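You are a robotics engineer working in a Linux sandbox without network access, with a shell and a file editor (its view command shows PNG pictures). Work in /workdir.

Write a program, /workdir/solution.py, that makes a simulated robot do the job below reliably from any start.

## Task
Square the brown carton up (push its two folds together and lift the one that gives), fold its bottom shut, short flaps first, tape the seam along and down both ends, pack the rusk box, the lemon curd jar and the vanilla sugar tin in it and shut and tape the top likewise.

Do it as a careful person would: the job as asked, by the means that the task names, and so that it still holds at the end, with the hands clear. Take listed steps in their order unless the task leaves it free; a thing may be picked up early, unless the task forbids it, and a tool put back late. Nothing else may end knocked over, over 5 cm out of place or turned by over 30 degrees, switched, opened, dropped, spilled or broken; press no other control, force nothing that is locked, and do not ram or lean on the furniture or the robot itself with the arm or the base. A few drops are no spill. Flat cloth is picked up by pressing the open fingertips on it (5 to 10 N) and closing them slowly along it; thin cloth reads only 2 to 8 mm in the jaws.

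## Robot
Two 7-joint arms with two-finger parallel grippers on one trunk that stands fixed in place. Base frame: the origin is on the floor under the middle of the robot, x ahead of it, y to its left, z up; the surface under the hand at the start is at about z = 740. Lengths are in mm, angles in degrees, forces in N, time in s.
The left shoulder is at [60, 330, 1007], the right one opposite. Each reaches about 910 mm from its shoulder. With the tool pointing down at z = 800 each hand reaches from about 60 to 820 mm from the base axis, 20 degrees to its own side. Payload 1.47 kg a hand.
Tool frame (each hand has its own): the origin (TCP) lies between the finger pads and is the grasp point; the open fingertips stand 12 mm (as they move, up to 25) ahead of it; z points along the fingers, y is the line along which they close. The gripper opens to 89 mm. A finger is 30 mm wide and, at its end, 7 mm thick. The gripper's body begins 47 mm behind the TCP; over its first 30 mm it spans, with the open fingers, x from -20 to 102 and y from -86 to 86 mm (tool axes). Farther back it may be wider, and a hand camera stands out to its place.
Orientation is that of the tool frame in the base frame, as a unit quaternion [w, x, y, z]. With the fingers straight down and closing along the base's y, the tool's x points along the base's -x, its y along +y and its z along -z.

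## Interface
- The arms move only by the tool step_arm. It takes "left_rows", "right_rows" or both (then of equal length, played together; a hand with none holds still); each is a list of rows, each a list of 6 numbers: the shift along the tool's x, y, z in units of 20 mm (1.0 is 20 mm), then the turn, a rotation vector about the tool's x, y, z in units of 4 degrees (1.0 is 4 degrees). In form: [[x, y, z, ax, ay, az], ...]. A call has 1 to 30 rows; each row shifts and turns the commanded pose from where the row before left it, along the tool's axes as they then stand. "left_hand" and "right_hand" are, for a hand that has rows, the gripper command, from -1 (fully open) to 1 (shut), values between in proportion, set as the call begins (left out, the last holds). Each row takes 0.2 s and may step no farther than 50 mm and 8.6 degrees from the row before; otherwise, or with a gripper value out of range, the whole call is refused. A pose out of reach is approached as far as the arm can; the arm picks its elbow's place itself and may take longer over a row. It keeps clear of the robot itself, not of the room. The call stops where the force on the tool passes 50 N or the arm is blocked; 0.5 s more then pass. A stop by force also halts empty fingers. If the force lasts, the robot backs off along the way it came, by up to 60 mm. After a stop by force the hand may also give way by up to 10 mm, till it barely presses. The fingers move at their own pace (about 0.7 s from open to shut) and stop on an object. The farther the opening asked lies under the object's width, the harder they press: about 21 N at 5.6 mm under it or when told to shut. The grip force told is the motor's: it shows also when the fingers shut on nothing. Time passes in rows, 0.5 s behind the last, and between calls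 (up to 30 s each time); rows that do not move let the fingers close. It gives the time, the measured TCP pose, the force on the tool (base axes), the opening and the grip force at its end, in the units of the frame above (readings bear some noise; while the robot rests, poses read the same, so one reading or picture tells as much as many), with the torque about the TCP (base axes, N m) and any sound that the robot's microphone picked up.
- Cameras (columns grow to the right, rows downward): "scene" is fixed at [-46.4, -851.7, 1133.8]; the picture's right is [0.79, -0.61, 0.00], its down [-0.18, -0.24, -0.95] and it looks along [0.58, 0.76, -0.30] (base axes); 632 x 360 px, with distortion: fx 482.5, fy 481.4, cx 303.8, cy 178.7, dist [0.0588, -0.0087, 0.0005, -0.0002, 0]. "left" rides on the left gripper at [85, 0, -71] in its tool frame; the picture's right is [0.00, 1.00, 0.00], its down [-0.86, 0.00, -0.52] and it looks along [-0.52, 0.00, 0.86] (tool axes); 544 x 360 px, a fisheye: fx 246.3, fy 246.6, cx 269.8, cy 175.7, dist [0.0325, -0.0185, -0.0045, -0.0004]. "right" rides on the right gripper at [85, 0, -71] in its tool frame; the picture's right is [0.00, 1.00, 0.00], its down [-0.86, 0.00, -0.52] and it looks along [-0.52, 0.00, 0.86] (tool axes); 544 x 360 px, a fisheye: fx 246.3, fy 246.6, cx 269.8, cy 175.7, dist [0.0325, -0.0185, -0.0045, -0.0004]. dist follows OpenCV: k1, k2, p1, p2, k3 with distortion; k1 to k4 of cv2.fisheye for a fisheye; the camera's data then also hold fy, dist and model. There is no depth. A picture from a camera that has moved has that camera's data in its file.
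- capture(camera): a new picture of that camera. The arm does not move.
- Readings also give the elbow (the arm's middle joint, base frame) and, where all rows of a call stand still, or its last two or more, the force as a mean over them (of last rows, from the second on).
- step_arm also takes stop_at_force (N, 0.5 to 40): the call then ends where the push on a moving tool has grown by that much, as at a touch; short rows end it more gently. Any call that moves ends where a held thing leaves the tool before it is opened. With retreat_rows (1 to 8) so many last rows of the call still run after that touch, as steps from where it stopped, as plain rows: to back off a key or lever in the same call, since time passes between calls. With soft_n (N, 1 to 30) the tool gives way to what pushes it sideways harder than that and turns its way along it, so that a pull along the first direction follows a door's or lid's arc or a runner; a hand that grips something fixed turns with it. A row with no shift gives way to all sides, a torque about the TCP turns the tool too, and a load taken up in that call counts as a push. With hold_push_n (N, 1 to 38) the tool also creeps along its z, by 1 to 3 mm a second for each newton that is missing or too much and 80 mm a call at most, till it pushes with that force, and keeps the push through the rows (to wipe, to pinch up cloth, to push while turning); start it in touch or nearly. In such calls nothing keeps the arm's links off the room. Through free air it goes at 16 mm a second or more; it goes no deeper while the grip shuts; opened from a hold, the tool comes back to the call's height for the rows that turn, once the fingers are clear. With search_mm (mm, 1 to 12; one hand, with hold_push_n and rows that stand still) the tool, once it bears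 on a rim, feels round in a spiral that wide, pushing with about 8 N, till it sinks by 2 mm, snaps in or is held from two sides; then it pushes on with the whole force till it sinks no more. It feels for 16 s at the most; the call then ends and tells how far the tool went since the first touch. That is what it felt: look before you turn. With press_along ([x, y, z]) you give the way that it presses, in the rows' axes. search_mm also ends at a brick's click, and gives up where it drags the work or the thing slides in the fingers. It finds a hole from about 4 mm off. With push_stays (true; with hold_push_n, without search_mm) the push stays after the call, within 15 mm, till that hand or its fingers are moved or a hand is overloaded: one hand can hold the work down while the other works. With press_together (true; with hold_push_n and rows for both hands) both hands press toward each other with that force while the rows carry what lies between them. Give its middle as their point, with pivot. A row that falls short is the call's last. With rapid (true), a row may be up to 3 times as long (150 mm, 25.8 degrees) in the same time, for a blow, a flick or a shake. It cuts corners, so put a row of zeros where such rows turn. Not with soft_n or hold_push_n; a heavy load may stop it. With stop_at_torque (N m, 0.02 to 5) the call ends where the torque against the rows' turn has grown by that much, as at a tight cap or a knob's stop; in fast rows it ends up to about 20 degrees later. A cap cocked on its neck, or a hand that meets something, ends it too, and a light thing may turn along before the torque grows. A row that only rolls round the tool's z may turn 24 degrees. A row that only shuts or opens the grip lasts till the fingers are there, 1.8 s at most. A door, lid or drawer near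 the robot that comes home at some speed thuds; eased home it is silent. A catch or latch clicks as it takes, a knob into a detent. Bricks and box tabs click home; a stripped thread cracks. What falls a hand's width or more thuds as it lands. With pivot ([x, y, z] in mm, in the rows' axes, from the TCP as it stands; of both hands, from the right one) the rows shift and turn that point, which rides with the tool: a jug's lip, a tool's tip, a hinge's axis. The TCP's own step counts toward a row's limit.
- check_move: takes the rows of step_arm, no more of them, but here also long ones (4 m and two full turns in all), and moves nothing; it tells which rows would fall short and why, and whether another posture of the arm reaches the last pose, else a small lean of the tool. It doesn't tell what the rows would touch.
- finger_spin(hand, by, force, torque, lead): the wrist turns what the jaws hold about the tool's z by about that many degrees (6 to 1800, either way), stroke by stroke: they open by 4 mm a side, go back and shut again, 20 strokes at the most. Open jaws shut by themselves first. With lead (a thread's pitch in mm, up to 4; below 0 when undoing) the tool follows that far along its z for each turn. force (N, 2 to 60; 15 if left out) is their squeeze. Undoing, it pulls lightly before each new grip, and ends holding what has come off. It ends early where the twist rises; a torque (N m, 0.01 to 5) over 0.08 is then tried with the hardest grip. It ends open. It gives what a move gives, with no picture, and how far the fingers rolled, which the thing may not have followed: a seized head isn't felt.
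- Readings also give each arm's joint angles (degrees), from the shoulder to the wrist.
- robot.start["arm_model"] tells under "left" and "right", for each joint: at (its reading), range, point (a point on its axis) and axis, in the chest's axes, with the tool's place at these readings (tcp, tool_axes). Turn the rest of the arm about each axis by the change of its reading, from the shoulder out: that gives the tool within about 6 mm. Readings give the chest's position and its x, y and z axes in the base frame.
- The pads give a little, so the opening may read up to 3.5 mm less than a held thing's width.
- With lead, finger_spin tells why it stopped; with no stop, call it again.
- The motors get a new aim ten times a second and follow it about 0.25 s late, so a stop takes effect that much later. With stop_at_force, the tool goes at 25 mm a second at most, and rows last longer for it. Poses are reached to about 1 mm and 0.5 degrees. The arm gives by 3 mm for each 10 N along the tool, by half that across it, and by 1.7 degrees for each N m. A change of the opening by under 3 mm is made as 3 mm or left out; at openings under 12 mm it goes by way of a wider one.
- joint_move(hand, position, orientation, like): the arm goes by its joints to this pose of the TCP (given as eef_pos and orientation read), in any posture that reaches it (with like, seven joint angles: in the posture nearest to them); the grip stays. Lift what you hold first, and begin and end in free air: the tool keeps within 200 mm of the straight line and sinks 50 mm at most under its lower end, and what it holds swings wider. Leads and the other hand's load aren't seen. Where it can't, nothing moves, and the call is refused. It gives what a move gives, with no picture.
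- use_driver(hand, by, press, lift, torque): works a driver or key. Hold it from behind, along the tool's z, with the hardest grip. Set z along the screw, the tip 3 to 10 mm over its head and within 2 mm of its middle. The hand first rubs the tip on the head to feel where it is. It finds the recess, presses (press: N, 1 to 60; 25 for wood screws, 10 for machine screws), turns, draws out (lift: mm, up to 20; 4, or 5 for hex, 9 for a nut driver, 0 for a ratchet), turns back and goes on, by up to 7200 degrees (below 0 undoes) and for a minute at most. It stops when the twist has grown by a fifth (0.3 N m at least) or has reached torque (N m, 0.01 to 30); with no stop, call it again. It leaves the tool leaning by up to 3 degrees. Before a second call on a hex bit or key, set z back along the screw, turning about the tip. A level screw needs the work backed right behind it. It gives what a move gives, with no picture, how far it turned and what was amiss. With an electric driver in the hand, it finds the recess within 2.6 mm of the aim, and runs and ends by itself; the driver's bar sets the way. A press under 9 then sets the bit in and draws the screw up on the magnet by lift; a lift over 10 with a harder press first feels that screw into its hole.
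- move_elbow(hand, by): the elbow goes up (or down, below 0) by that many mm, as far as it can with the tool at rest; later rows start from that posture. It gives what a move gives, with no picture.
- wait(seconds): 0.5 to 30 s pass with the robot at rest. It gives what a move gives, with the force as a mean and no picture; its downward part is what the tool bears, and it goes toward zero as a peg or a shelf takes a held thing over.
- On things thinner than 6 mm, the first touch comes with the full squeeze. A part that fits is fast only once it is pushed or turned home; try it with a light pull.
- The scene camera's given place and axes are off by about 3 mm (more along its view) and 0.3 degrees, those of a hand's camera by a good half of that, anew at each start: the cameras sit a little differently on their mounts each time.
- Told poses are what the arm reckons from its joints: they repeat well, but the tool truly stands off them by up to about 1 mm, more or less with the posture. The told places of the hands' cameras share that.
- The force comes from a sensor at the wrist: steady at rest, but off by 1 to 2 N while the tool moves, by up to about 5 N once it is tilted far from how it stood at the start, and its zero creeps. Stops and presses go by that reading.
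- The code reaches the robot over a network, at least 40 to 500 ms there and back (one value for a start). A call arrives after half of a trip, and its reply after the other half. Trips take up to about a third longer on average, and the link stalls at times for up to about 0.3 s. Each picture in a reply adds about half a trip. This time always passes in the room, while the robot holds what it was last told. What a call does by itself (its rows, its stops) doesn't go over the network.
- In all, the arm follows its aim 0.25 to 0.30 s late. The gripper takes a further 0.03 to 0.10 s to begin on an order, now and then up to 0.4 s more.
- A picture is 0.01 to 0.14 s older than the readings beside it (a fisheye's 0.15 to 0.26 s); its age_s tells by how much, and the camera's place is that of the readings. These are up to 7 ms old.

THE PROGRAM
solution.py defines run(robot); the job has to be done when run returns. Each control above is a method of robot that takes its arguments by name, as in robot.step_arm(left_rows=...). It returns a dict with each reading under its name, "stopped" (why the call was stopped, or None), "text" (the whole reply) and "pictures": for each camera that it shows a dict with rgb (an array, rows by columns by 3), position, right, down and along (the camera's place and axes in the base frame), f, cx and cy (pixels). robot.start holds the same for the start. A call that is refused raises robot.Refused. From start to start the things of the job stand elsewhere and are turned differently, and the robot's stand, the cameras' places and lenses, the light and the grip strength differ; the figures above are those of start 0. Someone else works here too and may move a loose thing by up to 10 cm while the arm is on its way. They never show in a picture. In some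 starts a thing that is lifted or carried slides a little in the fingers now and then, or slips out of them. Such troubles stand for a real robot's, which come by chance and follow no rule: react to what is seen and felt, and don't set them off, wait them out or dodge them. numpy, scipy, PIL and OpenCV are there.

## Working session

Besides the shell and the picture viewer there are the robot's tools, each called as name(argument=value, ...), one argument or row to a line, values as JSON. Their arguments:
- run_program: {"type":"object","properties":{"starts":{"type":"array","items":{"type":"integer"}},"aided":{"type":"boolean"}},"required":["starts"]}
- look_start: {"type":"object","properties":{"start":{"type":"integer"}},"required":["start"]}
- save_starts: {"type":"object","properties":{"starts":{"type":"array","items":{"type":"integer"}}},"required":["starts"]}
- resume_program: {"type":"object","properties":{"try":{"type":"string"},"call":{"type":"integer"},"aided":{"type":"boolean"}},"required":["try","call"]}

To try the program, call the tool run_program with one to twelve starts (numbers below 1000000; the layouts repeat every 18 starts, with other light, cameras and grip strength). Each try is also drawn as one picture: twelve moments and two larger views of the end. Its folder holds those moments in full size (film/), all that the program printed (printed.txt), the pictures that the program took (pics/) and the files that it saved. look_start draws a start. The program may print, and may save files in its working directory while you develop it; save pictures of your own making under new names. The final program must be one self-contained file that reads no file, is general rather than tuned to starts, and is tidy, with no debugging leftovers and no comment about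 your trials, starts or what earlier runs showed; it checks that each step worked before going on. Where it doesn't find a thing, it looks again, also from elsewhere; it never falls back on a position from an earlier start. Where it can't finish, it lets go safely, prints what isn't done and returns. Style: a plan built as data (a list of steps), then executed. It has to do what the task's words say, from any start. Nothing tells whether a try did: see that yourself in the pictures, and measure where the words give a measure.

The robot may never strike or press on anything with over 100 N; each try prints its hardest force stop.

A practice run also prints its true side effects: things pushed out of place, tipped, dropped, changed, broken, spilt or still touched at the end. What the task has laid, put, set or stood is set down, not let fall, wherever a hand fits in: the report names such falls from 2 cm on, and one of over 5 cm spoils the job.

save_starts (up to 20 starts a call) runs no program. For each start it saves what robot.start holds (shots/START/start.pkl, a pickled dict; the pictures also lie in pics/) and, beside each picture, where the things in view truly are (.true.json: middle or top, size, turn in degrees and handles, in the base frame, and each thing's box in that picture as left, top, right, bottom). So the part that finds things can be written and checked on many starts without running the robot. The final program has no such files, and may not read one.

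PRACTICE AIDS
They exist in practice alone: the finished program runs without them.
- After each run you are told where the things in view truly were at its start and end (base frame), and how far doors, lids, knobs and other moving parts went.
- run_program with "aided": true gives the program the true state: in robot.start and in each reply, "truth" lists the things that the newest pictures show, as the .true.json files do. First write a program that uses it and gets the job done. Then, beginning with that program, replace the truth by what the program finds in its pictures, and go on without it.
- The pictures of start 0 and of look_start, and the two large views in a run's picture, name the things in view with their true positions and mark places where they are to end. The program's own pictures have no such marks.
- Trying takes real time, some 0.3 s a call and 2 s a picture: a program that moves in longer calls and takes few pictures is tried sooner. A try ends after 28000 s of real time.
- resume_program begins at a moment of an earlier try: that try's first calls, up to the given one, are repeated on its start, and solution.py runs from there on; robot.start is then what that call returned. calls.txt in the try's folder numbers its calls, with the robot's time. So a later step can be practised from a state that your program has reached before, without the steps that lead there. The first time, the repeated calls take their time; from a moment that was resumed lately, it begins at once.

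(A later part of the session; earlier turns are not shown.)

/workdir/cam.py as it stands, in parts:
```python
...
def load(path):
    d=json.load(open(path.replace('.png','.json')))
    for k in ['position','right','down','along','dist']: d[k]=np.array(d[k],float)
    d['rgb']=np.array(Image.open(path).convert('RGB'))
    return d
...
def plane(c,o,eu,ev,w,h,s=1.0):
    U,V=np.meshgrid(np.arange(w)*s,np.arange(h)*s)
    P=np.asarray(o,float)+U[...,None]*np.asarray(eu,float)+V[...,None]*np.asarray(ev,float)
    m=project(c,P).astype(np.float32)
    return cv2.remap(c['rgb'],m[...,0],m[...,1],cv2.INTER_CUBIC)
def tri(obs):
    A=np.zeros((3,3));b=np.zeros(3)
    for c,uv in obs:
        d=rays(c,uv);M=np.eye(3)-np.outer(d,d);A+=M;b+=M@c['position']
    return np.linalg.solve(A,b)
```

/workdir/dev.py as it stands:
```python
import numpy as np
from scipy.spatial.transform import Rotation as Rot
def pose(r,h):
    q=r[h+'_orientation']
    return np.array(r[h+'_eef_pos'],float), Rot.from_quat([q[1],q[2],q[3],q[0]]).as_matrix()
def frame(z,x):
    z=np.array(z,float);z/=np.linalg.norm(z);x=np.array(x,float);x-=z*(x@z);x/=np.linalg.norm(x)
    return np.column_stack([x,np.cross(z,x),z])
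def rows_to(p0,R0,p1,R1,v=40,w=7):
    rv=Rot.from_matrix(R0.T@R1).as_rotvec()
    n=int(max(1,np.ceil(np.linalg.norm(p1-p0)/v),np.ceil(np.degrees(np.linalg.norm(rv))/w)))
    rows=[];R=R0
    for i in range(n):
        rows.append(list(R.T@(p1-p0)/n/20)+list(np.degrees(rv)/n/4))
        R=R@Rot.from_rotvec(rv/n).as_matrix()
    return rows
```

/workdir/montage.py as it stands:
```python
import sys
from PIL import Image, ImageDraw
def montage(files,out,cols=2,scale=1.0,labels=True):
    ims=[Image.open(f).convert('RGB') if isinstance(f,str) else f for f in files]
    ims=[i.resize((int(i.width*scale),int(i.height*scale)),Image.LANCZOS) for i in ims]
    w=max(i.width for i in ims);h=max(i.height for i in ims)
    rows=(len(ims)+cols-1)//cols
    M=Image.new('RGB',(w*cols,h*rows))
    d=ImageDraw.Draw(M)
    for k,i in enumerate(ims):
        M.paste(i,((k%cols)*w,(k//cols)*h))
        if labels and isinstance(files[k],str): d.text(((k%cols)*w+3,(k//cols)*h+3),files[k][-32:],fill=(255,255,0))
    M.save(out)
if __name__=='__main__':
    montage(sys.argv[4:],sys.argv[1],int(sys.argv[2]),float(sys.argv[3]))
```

run_program(
  starts=[0],
)

```text
start 0: the program ran to its end; ended at 37 s after 36 calls; force stops 0; side effects: none; picture: runs/003_start0/film.png
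truly, at the start (base frame, mm): brown carton middle [399.0, -190.0, 742.0], turned -68.0 degrees; rusk box middle [342.0, 223.0, 770.0], turned 23.0 degrees; brown carton inside top [357.0, -207.0, 818.0], turned -68.0 degrees; lemon curd jar middle [363.0, 135.0, 772.0], turned 20.0 degrees; vanilla sugar tin middle [412.0, 57.0, 770.0], turned 20.0 degrees; brown carton back wall middle [455.0, -328.0, 751.0], turned to 178.0 degrees (shut 90.0, open 0.0); gift board middle [372.0, 138.0, 745.0], turned 20.0 degrees; brown carton back top flap middle [538.0, -295.0, 751.0], turned to 0.0 degrees (shut 90.0, open 0.0); brown carton back bottom flap middle [373.0, -362.0, 751.0], turned to 0.0 degrees (shut 90.0, open 0.0); brown carton right top flap middle [547.0, -329.0, 744.0], turned to -0.0 degrees (shut 90.0, open 0.0); brown carton right bottom flap middle [390.0, -393.0, 744.0], turned to -0.0 degrees (shut 90.0, open 0.0); carton leaflet middle [698.0, 23.0, 873.0], turned -90.0 degrees; brown carton left wall middle [385.0, -157.0, 748.0], turned to 2.0 degrees (shut 90.0, open 0.0); brown carton front top flap middle [481.0, -156.0, 742.0], turned to 0.0 degrees (shut 90.0, open 0.0); brown carton front bottom flap middle [316.0, -223.0, 742.0], turned to 0.0 degrees (shut 90.0, open 0.0); brown carton left top flap middle [464.0, -125.0, 748.0], turned to 0.0 degrees (shut 90.0, open 0.0)
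truly, at the end (base frame, mm): brown carton middle [399.0, -190.0, 742.0], turned -68.0 degrees; rusk box middle [342.0, 223.0, 770.0], turned 23.0 degrees; brown carton inside top [357.0, -207.0, 818.0], turned -68.0 degrees; lemon curd jar middle [363.0, 135.0, 772.0], turned 20.0 degrees; vanilla sugar tin middle [412.0, 57.0, 770.0], turned 20.0 degrees; red tape gun middle [421.0, -525.0, 769.0], turned 2.0 degrees; checked napkin middle [525.0, -794.0, 758.0], its own corners [[562.0, -761.0, 741.0], [621.0, -852.0, 741.0], [537.0, -891.0, 741.0], [395.0, -685.0, 741.0]], 28% lying open; gift board middle [372.0, 138.0, 745.0], turned 20.0 degrees; brown carton right wall middle [469.0, -361.0, 744.0], turned to 2.0 degrees (shut 90.0, open 0.0); brown carton right bottom flap middle [390.0, -393.0, 744.0], turned to -0.0 degrees (shut 90.0, open 0.0); carton leaflet middle [698.0, 23.0, 873.0], turned -90.0 degrees; brown carton right top flap middle [547.0, -329.0, 744.0], turned to -0.0 degrees (shut 90.0, open 0.0); brown carton back wall middle [455.0, -328.0, 751.0], turned to 178.0 degrees (shut 90.0, open 0.0); brown carton back bottom flap middle [373.0, -362.0, 751.0], turned to 0.0 degrees (shut 90.0, open 0.0); brown carton left top flap middle [464.0, -125.0, 748.0], turned to 0.0 degrees (shut 90.0, open 0.0); brown carton back top flap middle [538.0, -295.0, 751.0], turned to 0.0 degrees (shut 90.0, open 0.0)
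truly, parts that move: brown carton back wall turns from 90 (shut) to 0 (open) degrees: 178 at the start, 178 to 178 on the way, 178 at the end; brown carton back top flap turns from 90 (shut) to 0 (open) degrees: 0 at the start, 0 to 0 on the way, 0 at the end; brown carton back bottom flap turns from 90 (shut) to 0 (open) degrees: 0 at the start, 0 to 0 on the way, 0 at the end; brown carton right top flap turns from 90 (shut) to 0 (open) degrees: -0 at the start, -0 to -0 on the way, -0 at the end; brown carton right bottom flap turns from 90 (shut) to 0 (open) degrees: -0 at the start, -0 to -0 on the way, -0 at the end; brown carton left wall turns from 90 (shut) to 0 (open) degrees: 2 at the start, 2 to 2 on the way, 2 at the end; brown carton front top flap turns from 90 (shut) to 0 (open) degrees: 0 at the start, 0 to 0 on the way, 0 at the end; brown carton front bottom flap turns from 90 (shut) to 0 (open) degrees: 0 at the start, 0 to 0 on the way, 0 at the end
right [ 580 -560  900] [579.5, -560.8, 899.6] None 2.5 [78.1, -45.4, -100.9, 123.1, -60.0, 30.5, -168.5]
right [ 630 -560  840] [631.0, -559.1, 840.2] None 3.8 [95.2, -51.4, -115.4, 113.1, -68.0, 27.0, -162.9]
right [ 690 -560  820] [689.4, -560.9, 819.4] None 5.4 [123.1, -62.0, -120.4, 75.4, -53.9, 66.1, -175.0]
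right [ 690 -620  800] [689.8, -619.7, 801.8] None 7.0 [130.7, -68.8, -125.5, 55.6, -51.9, 76.0, -169.0]
right [ 600 -600  860] [600.0, -599.9, 859.5] None 10.0 [114.8, -43.9, -128.0, 89.8, -37.3, 64.8, -94.5]
right [ 550 -640  860] [550.6, -639.8, 859.7] None 12.1 [105.7, -39.9, -127.1, 96.3, -35.0, 62.2, -100.7]
right [ 550 -640  860] [549.8, -640.6, 859.6] None 15.1 [110.2, -36.0, -134.1, 97.4, -29.4, 59.2, -59.1]
right [ 580 -620  830] [579.3, -620.2, 829.7] None 17.4 [123.1, -37.8, -145.5, 94.4, -25.2, 56.0, -13.6]
right [ 610 -570  830] [610.2, -571.1, 830.4] None 18.8 [139.7, -51.2, -148.6, 68.1, -28.6, 83.6, -7.8]
right [ 630 -570  790] [624.1, -567.6, 802.6] None 20.6 [156.9, -78.9, -153.2, 18.2, -33.3, 110.5, -16.0]
right [ 580 -620  880] [581.1, -619.6, 879.6] None 23.3 [116.3, -37.2, -135.3, 91.1, -28.3, 63.7, -12.1]
right [ 550 -640  880] [549.8, -640.7, 879.8] None 26.9 [100.4, -43.2, -118.1, 94.9, -40.8, 67.5, -97.4]
right [ 550 -640  880] [549.7, -640.6, 879.4] None 30.6 [92.8, -69.0, -91.3, 92.3, -69.2, 87.9, -175.0]
right [ 550 -640  880] [548.9, -640.6, 878.9] None 32.5 [95.2, -88.1, -74.4, 91.8, -87.7, 105.5, -175.3]
right [ 550 -620  830] [548.9, -640.6, 878.9] None 33.5 [95.2, -88.2, -74.4, 91.8, -87.7, 105.5, -175.3]
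right [ 550 -640  800] [548.9, -640.6, 878.9] None 34.6 [95.2, -88.2, -74.4, 91.8, -87.7, 105.5, -175.3]
right [ 450 -640  800] [548.9, -640.6, 878.9] None 35.6 [95.2, -88.2, -74.4, 91.8, -87.7, 105.5, -175.3]
right [ 340 -630  800] [548.9, -640.6, 878.9] None 36.7 [95.2, -88.2, -74.4, 91.8, -87.7, 105.5, -175.3]
```

```bash
cd /workdir/runs/003_start0/pics; python3 /workdir/montage.py /workdir/tmp/m.png 3 1.15 $(ls *.png | grep -v ^000 | head -12)
```

```text
(no output)
```

View /workdir/tmp/m.png

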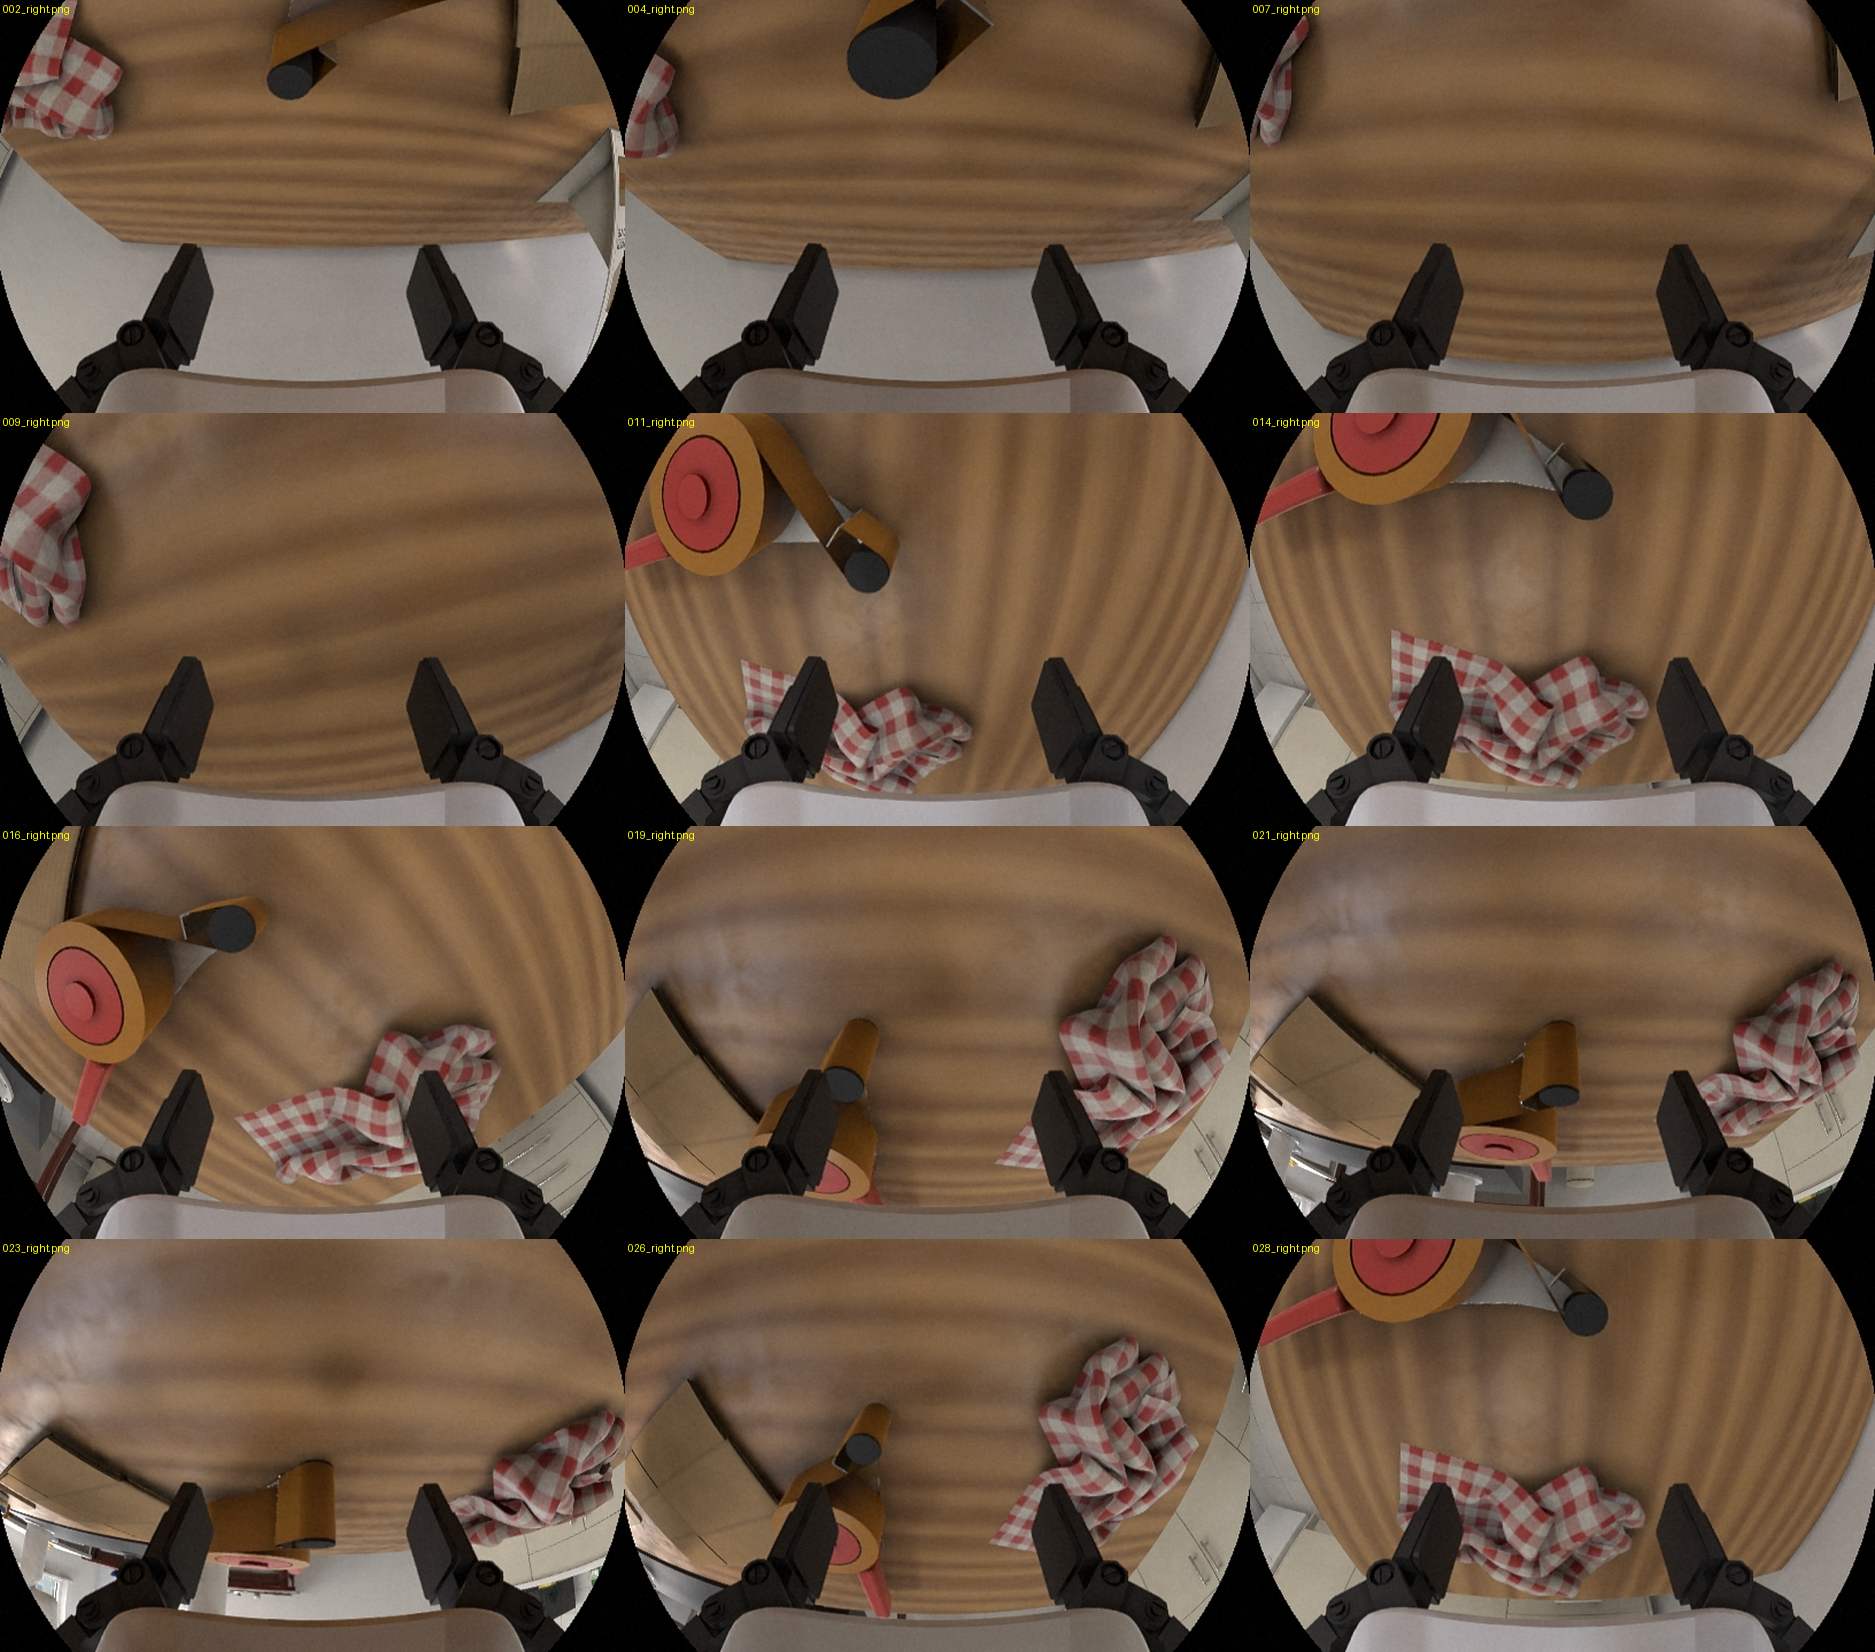

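```bash
cd /workdir; python3 - <<'E'
from cam import *
from montage import montage
from PIL import ImageDraw
def grid(c,z,x0,y1,w,h,s,step=10):
    # image right = +x, image down = -y
    im=Image.fromarray(plane(c,[x0,y1,z],[1,0,0],[0,-1,0],int(w/s),int(h/s),s))
    im=Image.eval(im,lambda v:min(255,int(v*1.5)))
    d=ImageDraw.Draw(im)
    for x in range(int(np.ceil(x0/step)*step),x0+w,step):
        for y in range(int(np.floor(y1/step)*step),y1-h,-step):
            u,v=(x-x0)/s,(y1-y)/s
            d.ellipse([u-1,v-1,u+1,v+1],fill=(0,255,255))
        d.text(((x-x0)/s,0),str(x),fill=(255,255,0))
    for y in range(int(np.floor(y1/step)*step),y1-h,-step): d.text((0,(y1-y)/s),str(y),fill=(255,255,0))
    return im
ims=[]
for n in ['011','014','016','028','004','026']:
    c=load(f'runs/003_start0/pics/{n}_right.png')
    print(n,c['position'])
    ims.append(grid(c,795,500,-510,90,90,0.15))
montage(ims,'tmp/m.png',3)
ims=[]
c=load('runs/002_start0/pics/013_right.png');print(c['position'])
for z in [742,780,795]:
    ims.append(grid(c,z,250,-440,340,160,0.3,20))
montage(ims,'tmp/m2.png',1)
E
```

```text
011 [ 599.5 -514.7  930. ]
014 [ 550.5 -555.3  931.4]
016 [ 609.2 -580.1  930.5]
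028 [ 549.3 -555.4  950.8]
004 [ 521.5 -558.9  858.8]
026 [ 665.7 -619.7  950.2]
[ 429.1 -561.2 1000.8]
```

View /workdir/tmp/m.png

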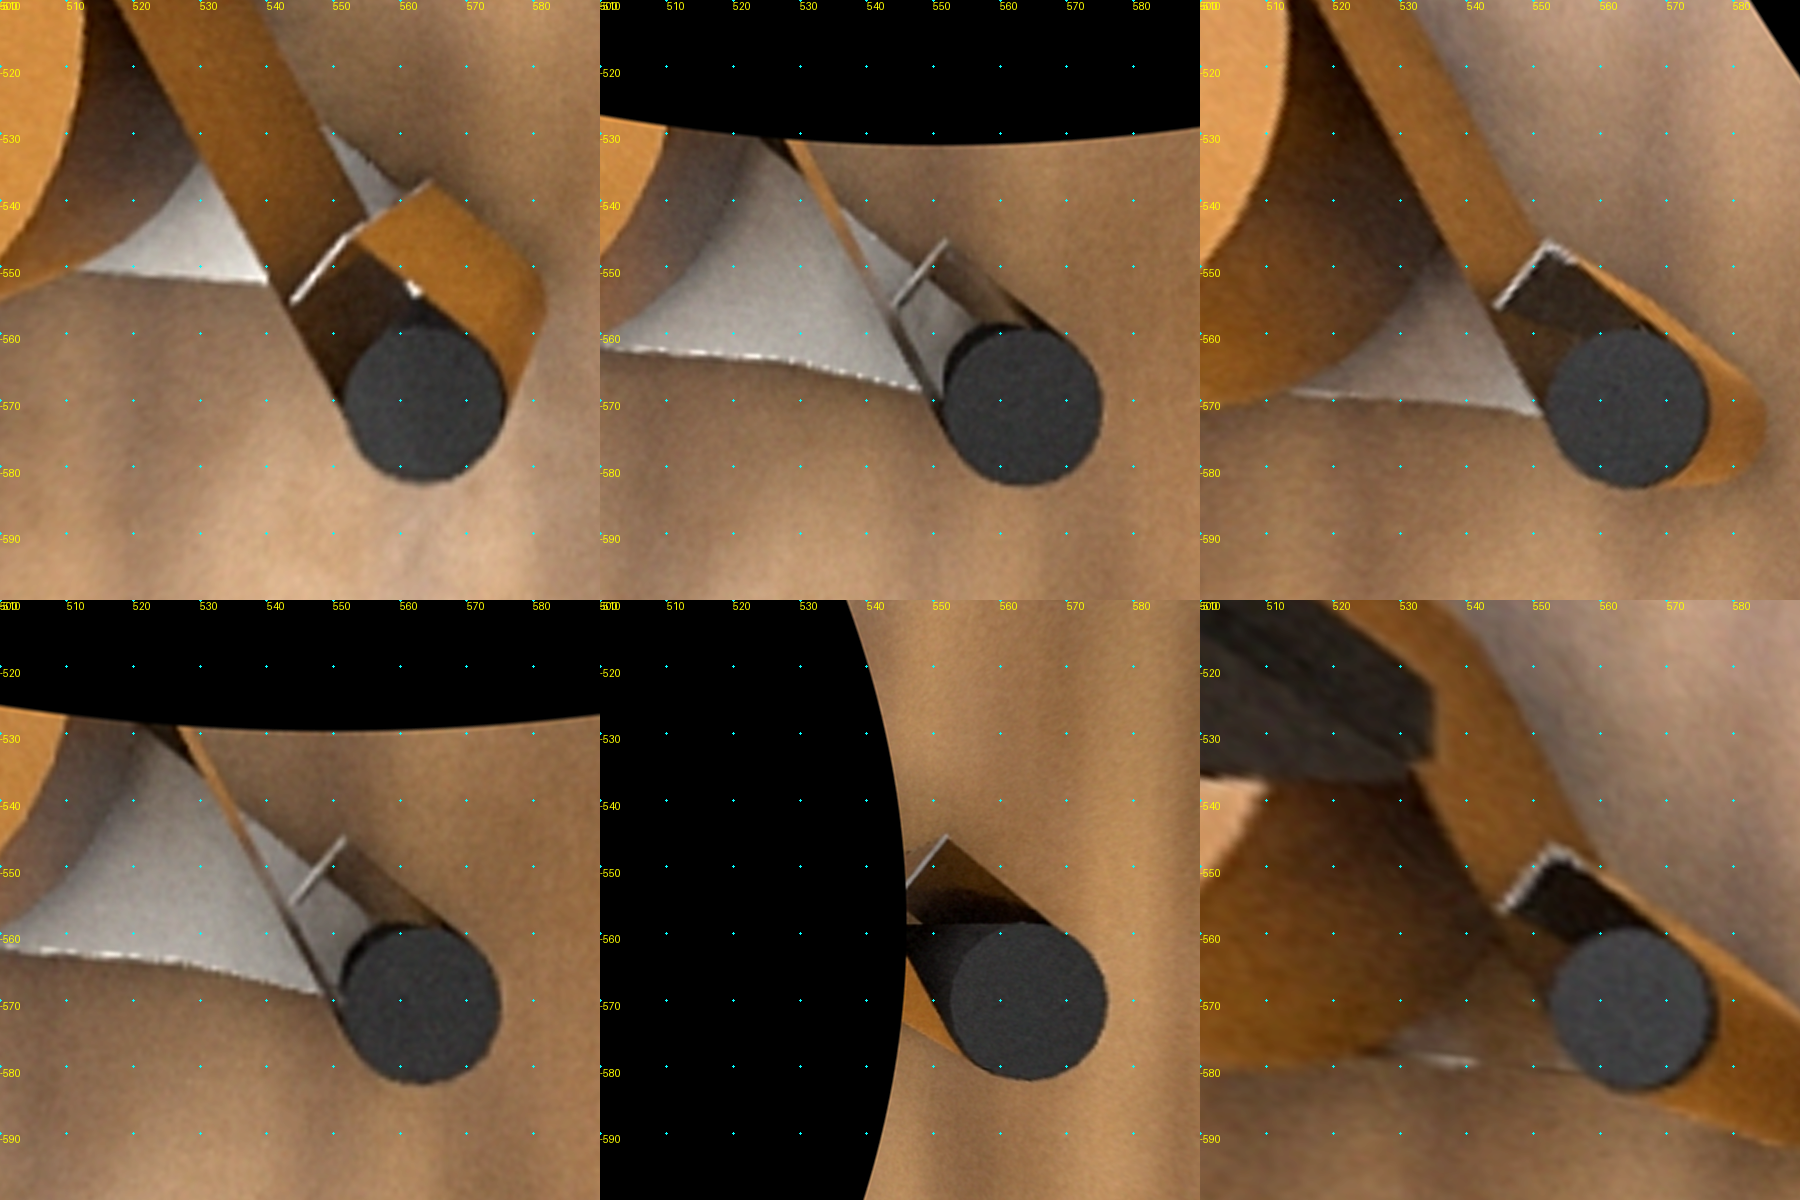

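View /workdir/tmp/m2.png

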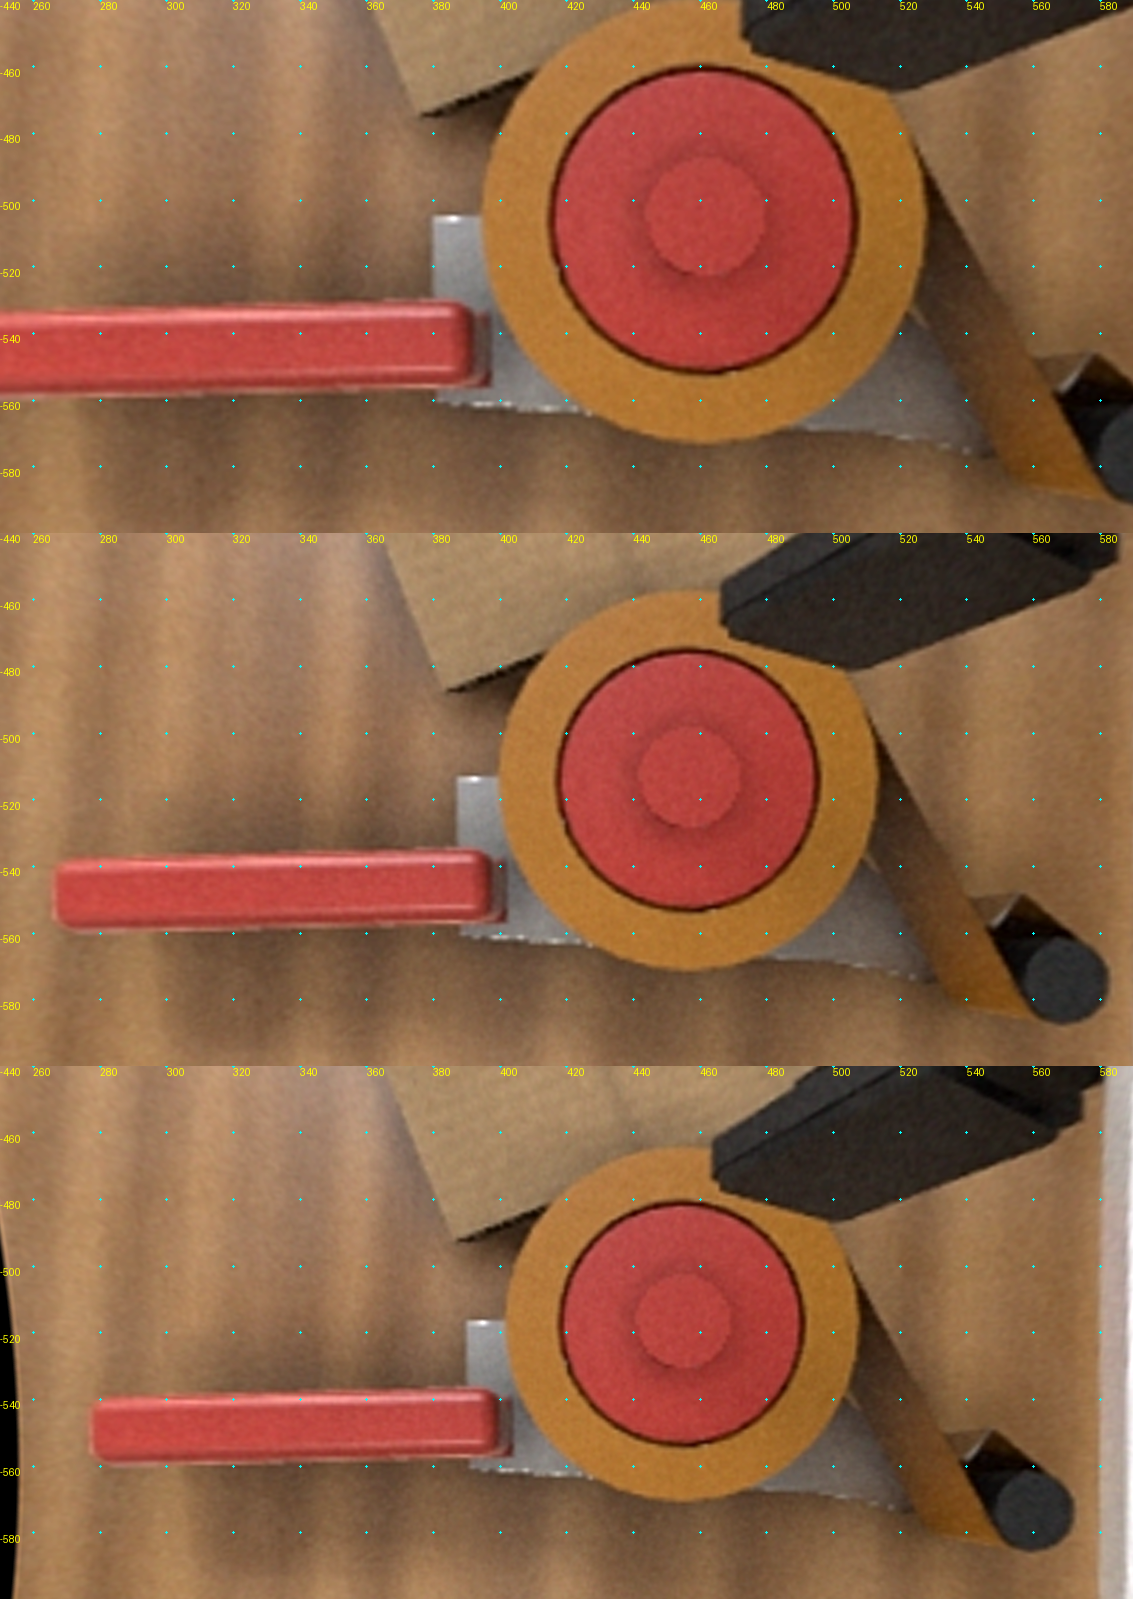

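```bash
cd /workdir
cat > solution.py <<'E'
import sys,time; sys.path.insert(0,'/workdir')
from dev import *
def run(robot):
    st={'r':robot.start}
    h='right'
    def rep(tag):
        r=st['r'];print(tag,r['clock'],r[h+'_eef_pos'],r[h+'_force'],r[h+'_width'],r[h+'_finger_force'],r['stopped'])
    def rows(rw,tag='',**k):
        st['r']=robot.step_arm(right_rows=rw,**k);rep(tag)
    def go(p,R,**k):
        rows(rows_to(*pose(st['r'],h),np.array(p,float),R),str(p),**k)
    t=time.time()
    D=frame([0,0,-1],[0,1,0])
    go([650,-420,800],D)
    for i in range(3): rows([[0]*6],'zero')
    rows([[0,0,.25,0,0,0]]*14,'touch',stop_at_force=3)
    print(st['r']['text'])
    for i in range(2): rows([[0]*6]*2,'zero')
    for i in range(3): rows([[0,0,.1,0,0,0]],'down2')
    for i in range(2): rows([[0]*6]*2,'zero')
    for i in range(5): rows([[0,0,-.1,0,0,0]],'up2')
    rows([[0,0,-1.5,0,0,0]],'up',right_hand=1)
    rows([[0]*6]*2,'zero')
    rows([[0,0,.25,0,0,0]]*14,'touch',stop_at_force=3)
    rows([[0,0,-1,0,0,0]],'up',right_hand=0)
    rows([[0]*6]*2,'zero')
    rows([[0,0,.25,0,0,0]]*14,'touch',stop_at_force=3)
    rows([[0]*6]*5,'hold',hold_push_n=10)
    rows([[0]*6]*2,'zero')
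    rows([[0.25,0,0,0,0,0]]*6,'slide',hold_push_n=10)
    rows([[0]*6]*2,'zero')
    rows([[0,0,-1,0,0,0]],'up')
    for i in range(6): rows([[0.025,0,0,0,0,0]],'x.5')
    for i in range(6): rows([[-0.025,0,0,0,0,0]],'-x.5')
    for g in [-0.5,0.5,0.8,0.9,1]:
        rows([[0]*6],'g%s'%g,right_hand=g)
    print(time.time()-t)
E
```

```text
(no output)
```

run_program(
  starts=[0],
)

```text
start 0: the program ran to its end; ended at 51 s after 45 calls; force stops 0; side effects: none; picture: runs/004_start0/film.png
truly, at the start (base frame, mm): brown carton middle [399.0, -190.0, 742.0], turned -68.0 degrees; rusk box middle [342.0, 223.0, 770.0], turned 23.0 degrees; brown carton inside top [357.0, -207.0, 818.0], turned -68.0 degrees; lemon curd jar middle [363.0, 135.0, 772.0], turned 20.0 degrees; vanilla sugar tin middle [412.0, 57.0, 770.0], turned 20.0 degrees; brown carton back wall middle [455.0, -328.0, 751.0], turned to 178.0 degrees (shut 90.0, open 0.0); gift board middle [372.0, 138.0, 745.0], turned 20.0 degrees; brown carton back top flap middle [538.0, -295.0, 751.0], turned to 0.0 degrees (shut 90.0, open 0.0); brown carton back bottom flap middle [373.0, -362.0, 751.0], turned to 0.0 degrees (shut 90.0, open 0.0); brown carton right top flap middle [547.0, -329.0, 744.0], turned to -0.0 degrees (shut 90.0, open 0.0); brown carton right bottom flap middle [390.0, -393.0, 744.0], turned to -0.0 degrees (shut 90.0, open 0.0); carton leaflet middle [698.0, 23.0, 873.0], turned -90.0 degrees; brown carton left wall middle [385.0, -157.0, 748.0], turned to 2.0 degrees (shut 90.0, open 0.0); brown carton front top flap middle [481.0, -156.0, 742.0], turned to 0.0 degrees (shut 90.0, open 0.0); brown carton front bottom flap middle [316.0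, -223.0, 742.0], turned to 0.0 degrees (shut 90.0, open 0.0); brown carton left top flap middle [464.0, -125.0, 748.0], turned to 0.0 degrees (shut 90.0, open 0.0)
truly, at the end (base frame, mm): brown carton middle [399.0, -190.0, 742.0], turned -68.0 degrees; rusk box middle [342.0, 223.0, 770.0], turned 23.0 degrees; brown carton inside top [357.0, -207.0, 818.0], turned -68.0 degrees; lemon curd jar middle [363.0, 135.0, 772.0], turned 20.0 degrees; vanilla sugar tin middle [412.0, 57.0, 770.0], turned 20.0 degrees; brown carton right top flap middle [547.0, -329.0, 744.0], turned to -0.0 degrees (shut 90.0, open 0.0); brown carton back top flap middle [538.0, -295.0, 751.0], turned to 0.0 degrees (shut 90.0, open 0.0); brown carton back wall middle [455.0, -328.0, 751.0], turned to 178.0 degrees (shut 90.0, open 0.0); red tape gun middle [421.0, -525.0, 769.0], turned 2.0 degrees; brown carton right bottom flap middle [390.0, -393.0, 744.0], turned to -0.0 degrees (shut 90.0, open 0.0); brown carton back bottom flap middle [373.0, -362.0, 751.0], turned to 0.0 degrees (shut 90.0, open 0.0); brown carton front top flap middle [481.0, -156.0, 742.0], turned to 0.0 degrees (shut 90.0, open 0.0); gift board middle [372.0, 138.0, 745.0], turned 20.0 degrees; brown carton left top flap middle [464.0, -125.0, 748.0], turned to 0.0 degrees (shut 90.0, open 0.0); carton leaflet middle [698.0, 23.0, 873.0], turned -90.0 degrees; brown carton left wall middle [385.0, -157.0, 748.0], turned to 2.0 degrees (shut 90.0, open 0.0)
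truly, parts that move: brown carton back wall turns from 90 (shut) to 0 (open) degrees: 178 at the start, 178 to 178 on the way, 178 at the end; brown carton back top flap turns from 90 (shut) to 0 (open) degrees: 0 at the start, 0 to 0 on the way, 0 at the end; brown carton back bottom flap turns from 90 (shut) to 0 (open) degrees: 0 at the start, 0 to 0 on the way, 0 at the end; brown carton right top flap turns from 90 (shut) to 0 (open) degrees: -0 at the start, -0 to -0 on the way, -0 at the end; brown carton right bottom flap turns from 90 (shut) to 0 (open) degrees: -0 at the start, -0 to -0 on the way, -0 at the end; brown carton left wall turns from 90 (shut) to 0 (open) degrees: 2 at the start, 2 to 2 on the way, 2 at the end; brown carton front top flap turns from 90 (shut) to 0 (open) degrees: 0 at the start, 0 to 0 on the way, 0 at the end; brown carton front bottom flap turns from 90 (shut) to 0 (open) degrees: 0 at the start, 0 to 0 on the way, 0 at the end
7, -420.1, 752.1] [-4.2, 1.9, 10.6] 89.1 0.4 None
up2 16.6 [650.6, -420.1, 752.2] [-1.4, 0.2, 6.6] 89.1 0.8 None
up2 17.4 [650.5, -420.1, 752.3] [-0.4, 0.8, 3.0] 89.1 0.1 None
up2 18.3 [649.8, -419.7, 752.4] [-0.6, 0.2, 0.7] 88.8 0.0 None
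up2 19.1 [650.1, -419.7, 754.6] [-0.2, 0.3, 0.0] 88.8 0.2 None
up2 20.0 [650.2, -419.7, 756.8] [-0.1, 0.2, 0.0] 88.8 0.1 None
up 21.4 [650.0, -420.6, 786.3] [-0.2, -0.3, -0.1] 0.0 17.3 None
zero 22.4 [650.0, -420.6, 786.2] [-0.2, -0.1, -0.2] 0.0 16.9 None
touch 24.4 [650.6, -419.8, 764.7] [-0.1, -0.1, 0.6] 0.0 17.5 stopped in row 6 (right hand): the force on the tool changed by as much as was asked; the commanded pose now lies on the row's line, as far along as the tool got
up 25.2 [649.5, -420.0, 783.7] [-0.2, 0.1, 0.1] 44.8 0.1 None
zero 26.3 [649.8, -420.3, 783.8] [-0.3, 0.0, 0.0] 44.8 0.1 None
touch 28.2 [650.5, -419.7, 763.9] [-0.1, -0.4, 0.5] 44.8 0.5 stopped in row 6 (right hand): the force on the tool changed by as much as was asked; the commanded pose now lies on the row's line, as far along as the tool got
hold 29.8 [651.0, -419.8, 763.6] [-2.5, 1.2, 10.1] 45.9 2.2 None
zero 30.9 [651.0, -419.8, 763.6] [-2.4, 1.2, 9.9] 45.9 2.5 None
slide 32.8 [651.5, -397.2, 763.6] [-1.0, -7.0, 10.7] 45.6 1.8 None
zero 33.9 [651.5, -397.1, 763.6] [-0.8, -6.9, 10.9] 45.6 1.9 None
up 34.9 [649.8, -389.6, 776.3] [-0.1, 0.1, -0.2] 44.8 0.0 None
x.5 35.8 [649.9, -389.8, 776.4] [0.0, 0.4, 0.5] 44.8 0.2 None
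x.5 36.6 [649.8, -388.4, 776.5] [0.0, -0.2, 0.3] 44.8 0.0 None
x.5 37.5 [649.8, -388.6, 776.5] [0.0, -0.2, 0.0] 44.8 0.1 None
x.5 38.3 [649.8, -388.6, 776.5] [-0.1, -0.4, 0.2] 44.8 0.1 None
x.5 39.2 [650.3, -387.7, 776.2] [-0.2, 0.2, 0.2] 44.8 0.1 None
x.5 40.1 [649.7, -387.0, 776.2] [-0.2, -0.3, 0.3] 44.8 0.0 None
-x.5 40.9 [649.7, -387.1, 776.2] [-0.5, 0.0, 0.3] 44.8 0.1 None
-x.5 41.8 [650.4, -387.9, 776.2] [-0.5, 0.1, -0.1] 44.8 0.1 None
-x.5 42.6 [649.8, -388.7, 776.1] [0.0, -0.1, -0.3] 44.8 0.1 None
-x.5 43.5 [649.8, -388.6, 776.1] [-0.1, -0.3, -0.1] 44.8 0.1 None
-x.5 44.4 [649.9, -390.1, 776.3] [-0.2, 0.0, 0.3] 44.8 0.0 None
-x.5 45.2 [649.9, -390.0, 776.2] [-0.3, -0.1, -0.2] 44.8 0.1 None
g-0.5 46.5 [649.9, -390.0, 776.2] [-0.4, -0.2, 0.2] 66.7 0.1 None
g0.5 47.8 [649.9, -390.0, 776.2] [-0.2, 0.0, 0.1] 22.7 0.0 None
g0.8 48.8 [649.9, -390.0, 776.2] [-0.4, 0.0, 0.2] 9.2 0.1 None
g0.9 50.1 [649.9, -390.0, 776.2] [-0.5, 0.2, 0.0] 4.9 0.0 None
g1 51.1 [649.9, -390.0, 776.2] [-0.3, -0.2, -0.1] 0.0 17.4 None
35.207987785339355
```

```bash
cd /workdir; head -c 2200 runs/004_start0/printed.txt
```

```text
[650, -420, 800] 3.3 [649.8, -420.3, 799.1] [-1.2, 0.4, -0.2] 88.8 0.0 None
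zero 4.2 [649.7, -420.0, 799.6] [-0.2, 0.3, -0.1] 88.8 0.1 None
zero 5.1 [649.7, -420.0, 799.6] [-0.1, 0.5, 0.1] 88.8 0.1 None
zero 5.9 [649.7, -420.0, 799.6] [-0.3, 0.2, 0.1] 88.8 0.0 None
touch 8.9 [650.4, -420.7, 752.7] [-0.9, 0.2, 1.4] 88.8 0.0 stopped in row 12 (right hand): the force on the tool changed by as much as was asked; the commanded pose now lies on the row's line, as far along as the tool got
clock: 8.9
left_eef_pos: [451.7, 100.4, 1040.9]
left_orientation: [0.001, 0.001, 1.0, -0.001]
left_force: [-0.2, 0.1, 0.1]
left_ft_torque: [0.01, -0.02, 0.0]
left_width: 88.8
left_finger_force: 0.1
left_joint angles: [27.5, -5.0, 2.8, 110.3, 0.3, 74.5, -149.9]
left_elbow: [82.9, 315.0, 1302.9]
right_eef_pos: [650.4, -420.7, 752.7]
right_orientation: [-0.001, 0.707, 0.707, 0.0]
right_force: [-0.9, 0.2, 1.4]
right_ft_torque: [-0.04, -0.07, 0.0]
right_width: 88.8
right_finger_force: 0.0
right_joint angles: [28.4, 53.3, -47.3, 93.3, 46.3, 54.9, -125.6]
right_elbow: [304.1, -242.2, 1153.2]
right joints allow a turn about the tool's z of: [310.0, -110.0]
chest position: [-0.2, -0.1, 1007.0]
chest axes: [[1.0, 0.0, 0.0], [0.0, 1.0, 0.0], [0.0, 0.0, 1.0]]
stopped in row 12 (right hand): the force on the tool changed by as much as was asked; the commanded pose now lies on the row's line, as far along as the tool got
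zero 9.9 [649.5, -420.0, 752.6] [-0.3, -0.1, 0.1] 88.8 0.1 None
zero 11.0 [649.6, -420.1, 752.6] [0.2, 0.3, 0.0] 88.8 0.0 None
down2 11.8 [650.0, -420.1, 752.3] [-1.5, 0.7, 3.4] 89.1 0.0 None
down2 12.7 [650.3, -420.1, 752.2] [-3.1, 1.3, 7.3] 89.1 0.1 None
down2 13.6 [650.6, -420.1, 752.2] [-4.3, 2.0, 10.7] 89.1 0.2 None
zero 14.6 [650.7, -420.1, 752.1] [-4.4, 1.8, 10.8] 89.1 0.5 None
zero 15.7 [650.7, -420.1, 752.1] [-4.2, 1.9, 10.6] 89.1 0.4 None
up2 16.6 [650.6, -420.1, 752.2] [-1.4, 0.2, 6.6] 89.1 0.8 None
up2 17.4 [650.5, -420.1, 752.3] [-0.4, 0.8, 3.0] 89.1 0.1 None
up2 18.3 [649.8, -419.7, 752.4] [-0.6, 0.2, 0.7] 88.8 0.0 None
up2 19.1 [650.1, -419.7, 754.6] [-0.2, 0.3, 0.0] 88.8 0.2 None
up2 20.0 [650.2, -419.7, 756.8] [-0.1, 0.2, 0.0] 88.8 0.1 None
up 21.4 [650.0, -420.6,
```

```bash
cd /workdir
cat > core.py <<'E'
import numpy as np
from scipy.spatial.transform import Rotation as Rot
HANDS=('left','right')
X,Y,Z=np.eye(3)
def unit(v):
    v=np.asarray(v,float);return v/np.linalg.norm(v)
def pose(p,z=-Z,x=-X):
    z=unit(z);x=np.asarray(x,float);x=unit(x-z*(x@z))
    T=np.eye(4);T[:3,:3]=np.column_stack([x,np.cross(z,x),z]);T[:3,3]=p;return T
def shift(*d):
    T=np.eye(4);T[:3,3]=d if len(d)==3 else d[0];return T
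def turn(axis,deg,about=(0,0,0)):
    T=np.eye(4);T[:3,:3]=Rot.from_rotvec(unit(axis)*np.radians(deg)).as_matrix()
    T[:3,3]=about-T[:3,:3]@about;return T
def at(T,*p):
    p=np.asarray(p if len(p)==3 else p[0],float);return p@T[:3,:3].T+T[:3,3]
inv=np.linalg.inv
def gap(A,B):
    return np.linalg.norm(B[:3,3]-A[:3,3]),np.degrees(Rot.from_matrix(A[:3,:3].T@B[:3,:3]).magnitude())
def between(A,B,s):
    T=np.eye(4);T[:3,3]=A[:3,3]+s*(B[:3,3]-A[:3,3])
    T[:3,:3]=A[:3,:3]@Rot.from_rotvec(s*Rot.from_matrix(A[:3,:3].T@B[:3,:3]).as_rotvec()).as_matrix();return T
def tip_len(w):
    return float(np.interp(w,[0,20,45,67,80,89],[24.6,25,23.7,20,16,12.4]))
class Rig:
    def __init__(s,robot):
        s.robot=robot;s.r=robot.start;s.verbose=True;s.n=0
        s.aim={h:s.tool(h) for h in HANDS}
    def tool(s,h):
        w,x,y,z=s.r[h+'_orientation'];T=shift(s.r[h+'_eef_pos']);T[:3,:3]=Rot.from_quat([x,y,z,w]).as_matrix();return T
    def force(s,h): return np.array(s.r[h+'_force'])
    def torque(s,h): return np.array(s.r[h+'_ft_torque'])
    def width(s,h): return s.r[h+'_width']
    def joints(s,h): return np.array(s.r[h+'_joint angles'])
    def rep(s,hs,tag=''):
        r=s.r
        print(f"#{s.n} t{r['clock']} {tag}",*[f"{h[0]}:{r[h+'_eef_pos']} F{r[h+'_force']} w{r[h+'_width']}" for h in hs],(r['stopped'] or '')[:70],r.get('sound') or '')
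    def play(s,paths,grips={},tag='',**opts):
        n=len(next(iter(paths.values())))
        for i in range(0,n,30):
            args=dict(opts)
            for h,path in paths.items():
                A=s.aim[h];rows=[]
                for B in path[i:i+30]:
                    D=inv(A)@B;A=B
                    rows.append([*map(float,D[:3,3]/20),*map(float,Rot.from_matrix(D[:3,:3]).as_rotvec(degrees=True)/4)])
                args[h+'_rows']=rows;s.aim[h]=A
                if h in grips: args[h+'_hand']=float(np.clip(1-grips[h]/44.4,-1,1))
            s.r=s.robot.step_arm(**args);s.n+=1
            if s.verbose: s.rep(paths,tag)
            short=False
            for h in paths:
                d,a=gap(s.aim[h],s.tool(h))
                if s.r['stopped'] or 'hold_push_n' in opts or 'soft_n' in opts: s.aim[h]=s.tool(h)
                elif d>4+0.8*np.linalg.norm(s.force(h)) or a>2.5+3*np.linalg.norm(s.torque(h)):
                    print('   SHORT',h,round(d,1),round(a,1),s.joints(h),s.r['text'].split('\n')[-1][:200]);s.aim[h]=s.tool(h);short=True
            if s.r['stopped'] or short: return False
        return True
    def move(s,left=None,right=None,v=35,w=7,lg=None,rg=None,hold=0,**opts):
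        ways={h:[s.aim[h]]+(list(p) if isinstance(p,list) else [p]) for h,p in zip(HANDS,(left,right)) if p is not None}
        legs=max(map(len,ways.values()))
        for way in ways.values(): way+=[way[-1]]*(legs-len(way))
        cost=[max(max(d/v,a/w) for d,a in (gap(way[k],way[k+1]) for way in ways.values())) for k in range(legs-1)]
        paths={h:[] for h in ways}
        for k,c in enumerate(cost):
            n=max(1,int(np.ceil(c-1e-6)))
            for h,way in ways.items(): paths[h]+=[between(way[k],way[k+1],(i+1)/n) for i in range(n)]
        for h in paths: paths[h]+=[paths[h][-1]]*hold
        return s.play(paths,{h:g for h,g in zip(HANDS,(lg,rg)) if g is not None},**opts)
    def grip(s,lg=None,rg=None):
        return s.move(left=s.aim['left'] if lg is not None else None,right=s.aim['right'] if rg is not None else None,lg=lg,rg=rg,tag='grip')
    def jump(s,h,T,like=None):
        x,y,z,w=Rot.from_matrix(T[:3,:3]).as_quat()
        a=dict(hand=h,position=[float(v) for v in T[:3,3]],orientation=[float(v) for v in (w,x,y,z)])
        if like is not None: a['like']=[float(v) for v in like]
        s.r=s.robot.joint_move(**a);s.n+=1;s.aim[h]=T.copy()
        if s.verbose: s.rep([h],'jump');print('    ',s.joints(h))
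    def snap(s,cam):
        r=s.robot.capture(camera=cam);s.n+=1
        s.truth=r.get('truth')
        return r['pictures'][cam]
def truth(t):
    if isinstance(t,dict): t=t.get('things',t)
    return {x['name'].replace('brown carton ',''):x for x in t}
def show(t):
    T=truth(t)
    c=T.get('brown carton')
    print('   TRUE',(c['centre'],c['yaw'],c['tilt']) if c else '',' '.join(f"{''.join(w[0] for w in k.split()) if 'bottom' not in k else k[0]+'Bf'}={x['now']:.0f}" for k,x in sorted(T.items()) if 'now' in x))
    return T
E
cat > solution.py <<'E'
import sys,time; sys.path.insert(0,'/workdir')
from core import *
def run(robot):
    g=Rig(robot)
    print(type(robot.start['truth']))
    L=pose([450,30,1000],-Z,-X)
    # right camera 260 mm from the left tool, looking along +y
    Rr=turn(X,0)@pose([450,-120,1060],[0,0.855,-0.519],[0,-.519,-.855])
    Rr=pose([450,-130,1040],[0,0.855,0.519*-1],[0,-0.519,-0.855])
    g.move(left=pose([450,100,1000],-Z,-X),right=pose([450,-250,1050],-Z,-Y))
    g.move(right=Rr)
    g.snap('right')
    g.grip(lg=0); g.snap('right')
    g.move(left=pose([450,100,1000],-Z,-Y)); g.snap('right')
    g.grip(lg=45); g.snap('right')
    g.grip(lg=89); g.snap('right')
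    g.move(left=pose([450,100,1000],-Z,X)); g.snap('right')
    print(g.r['text'])
E
```

```text
(no output)
```

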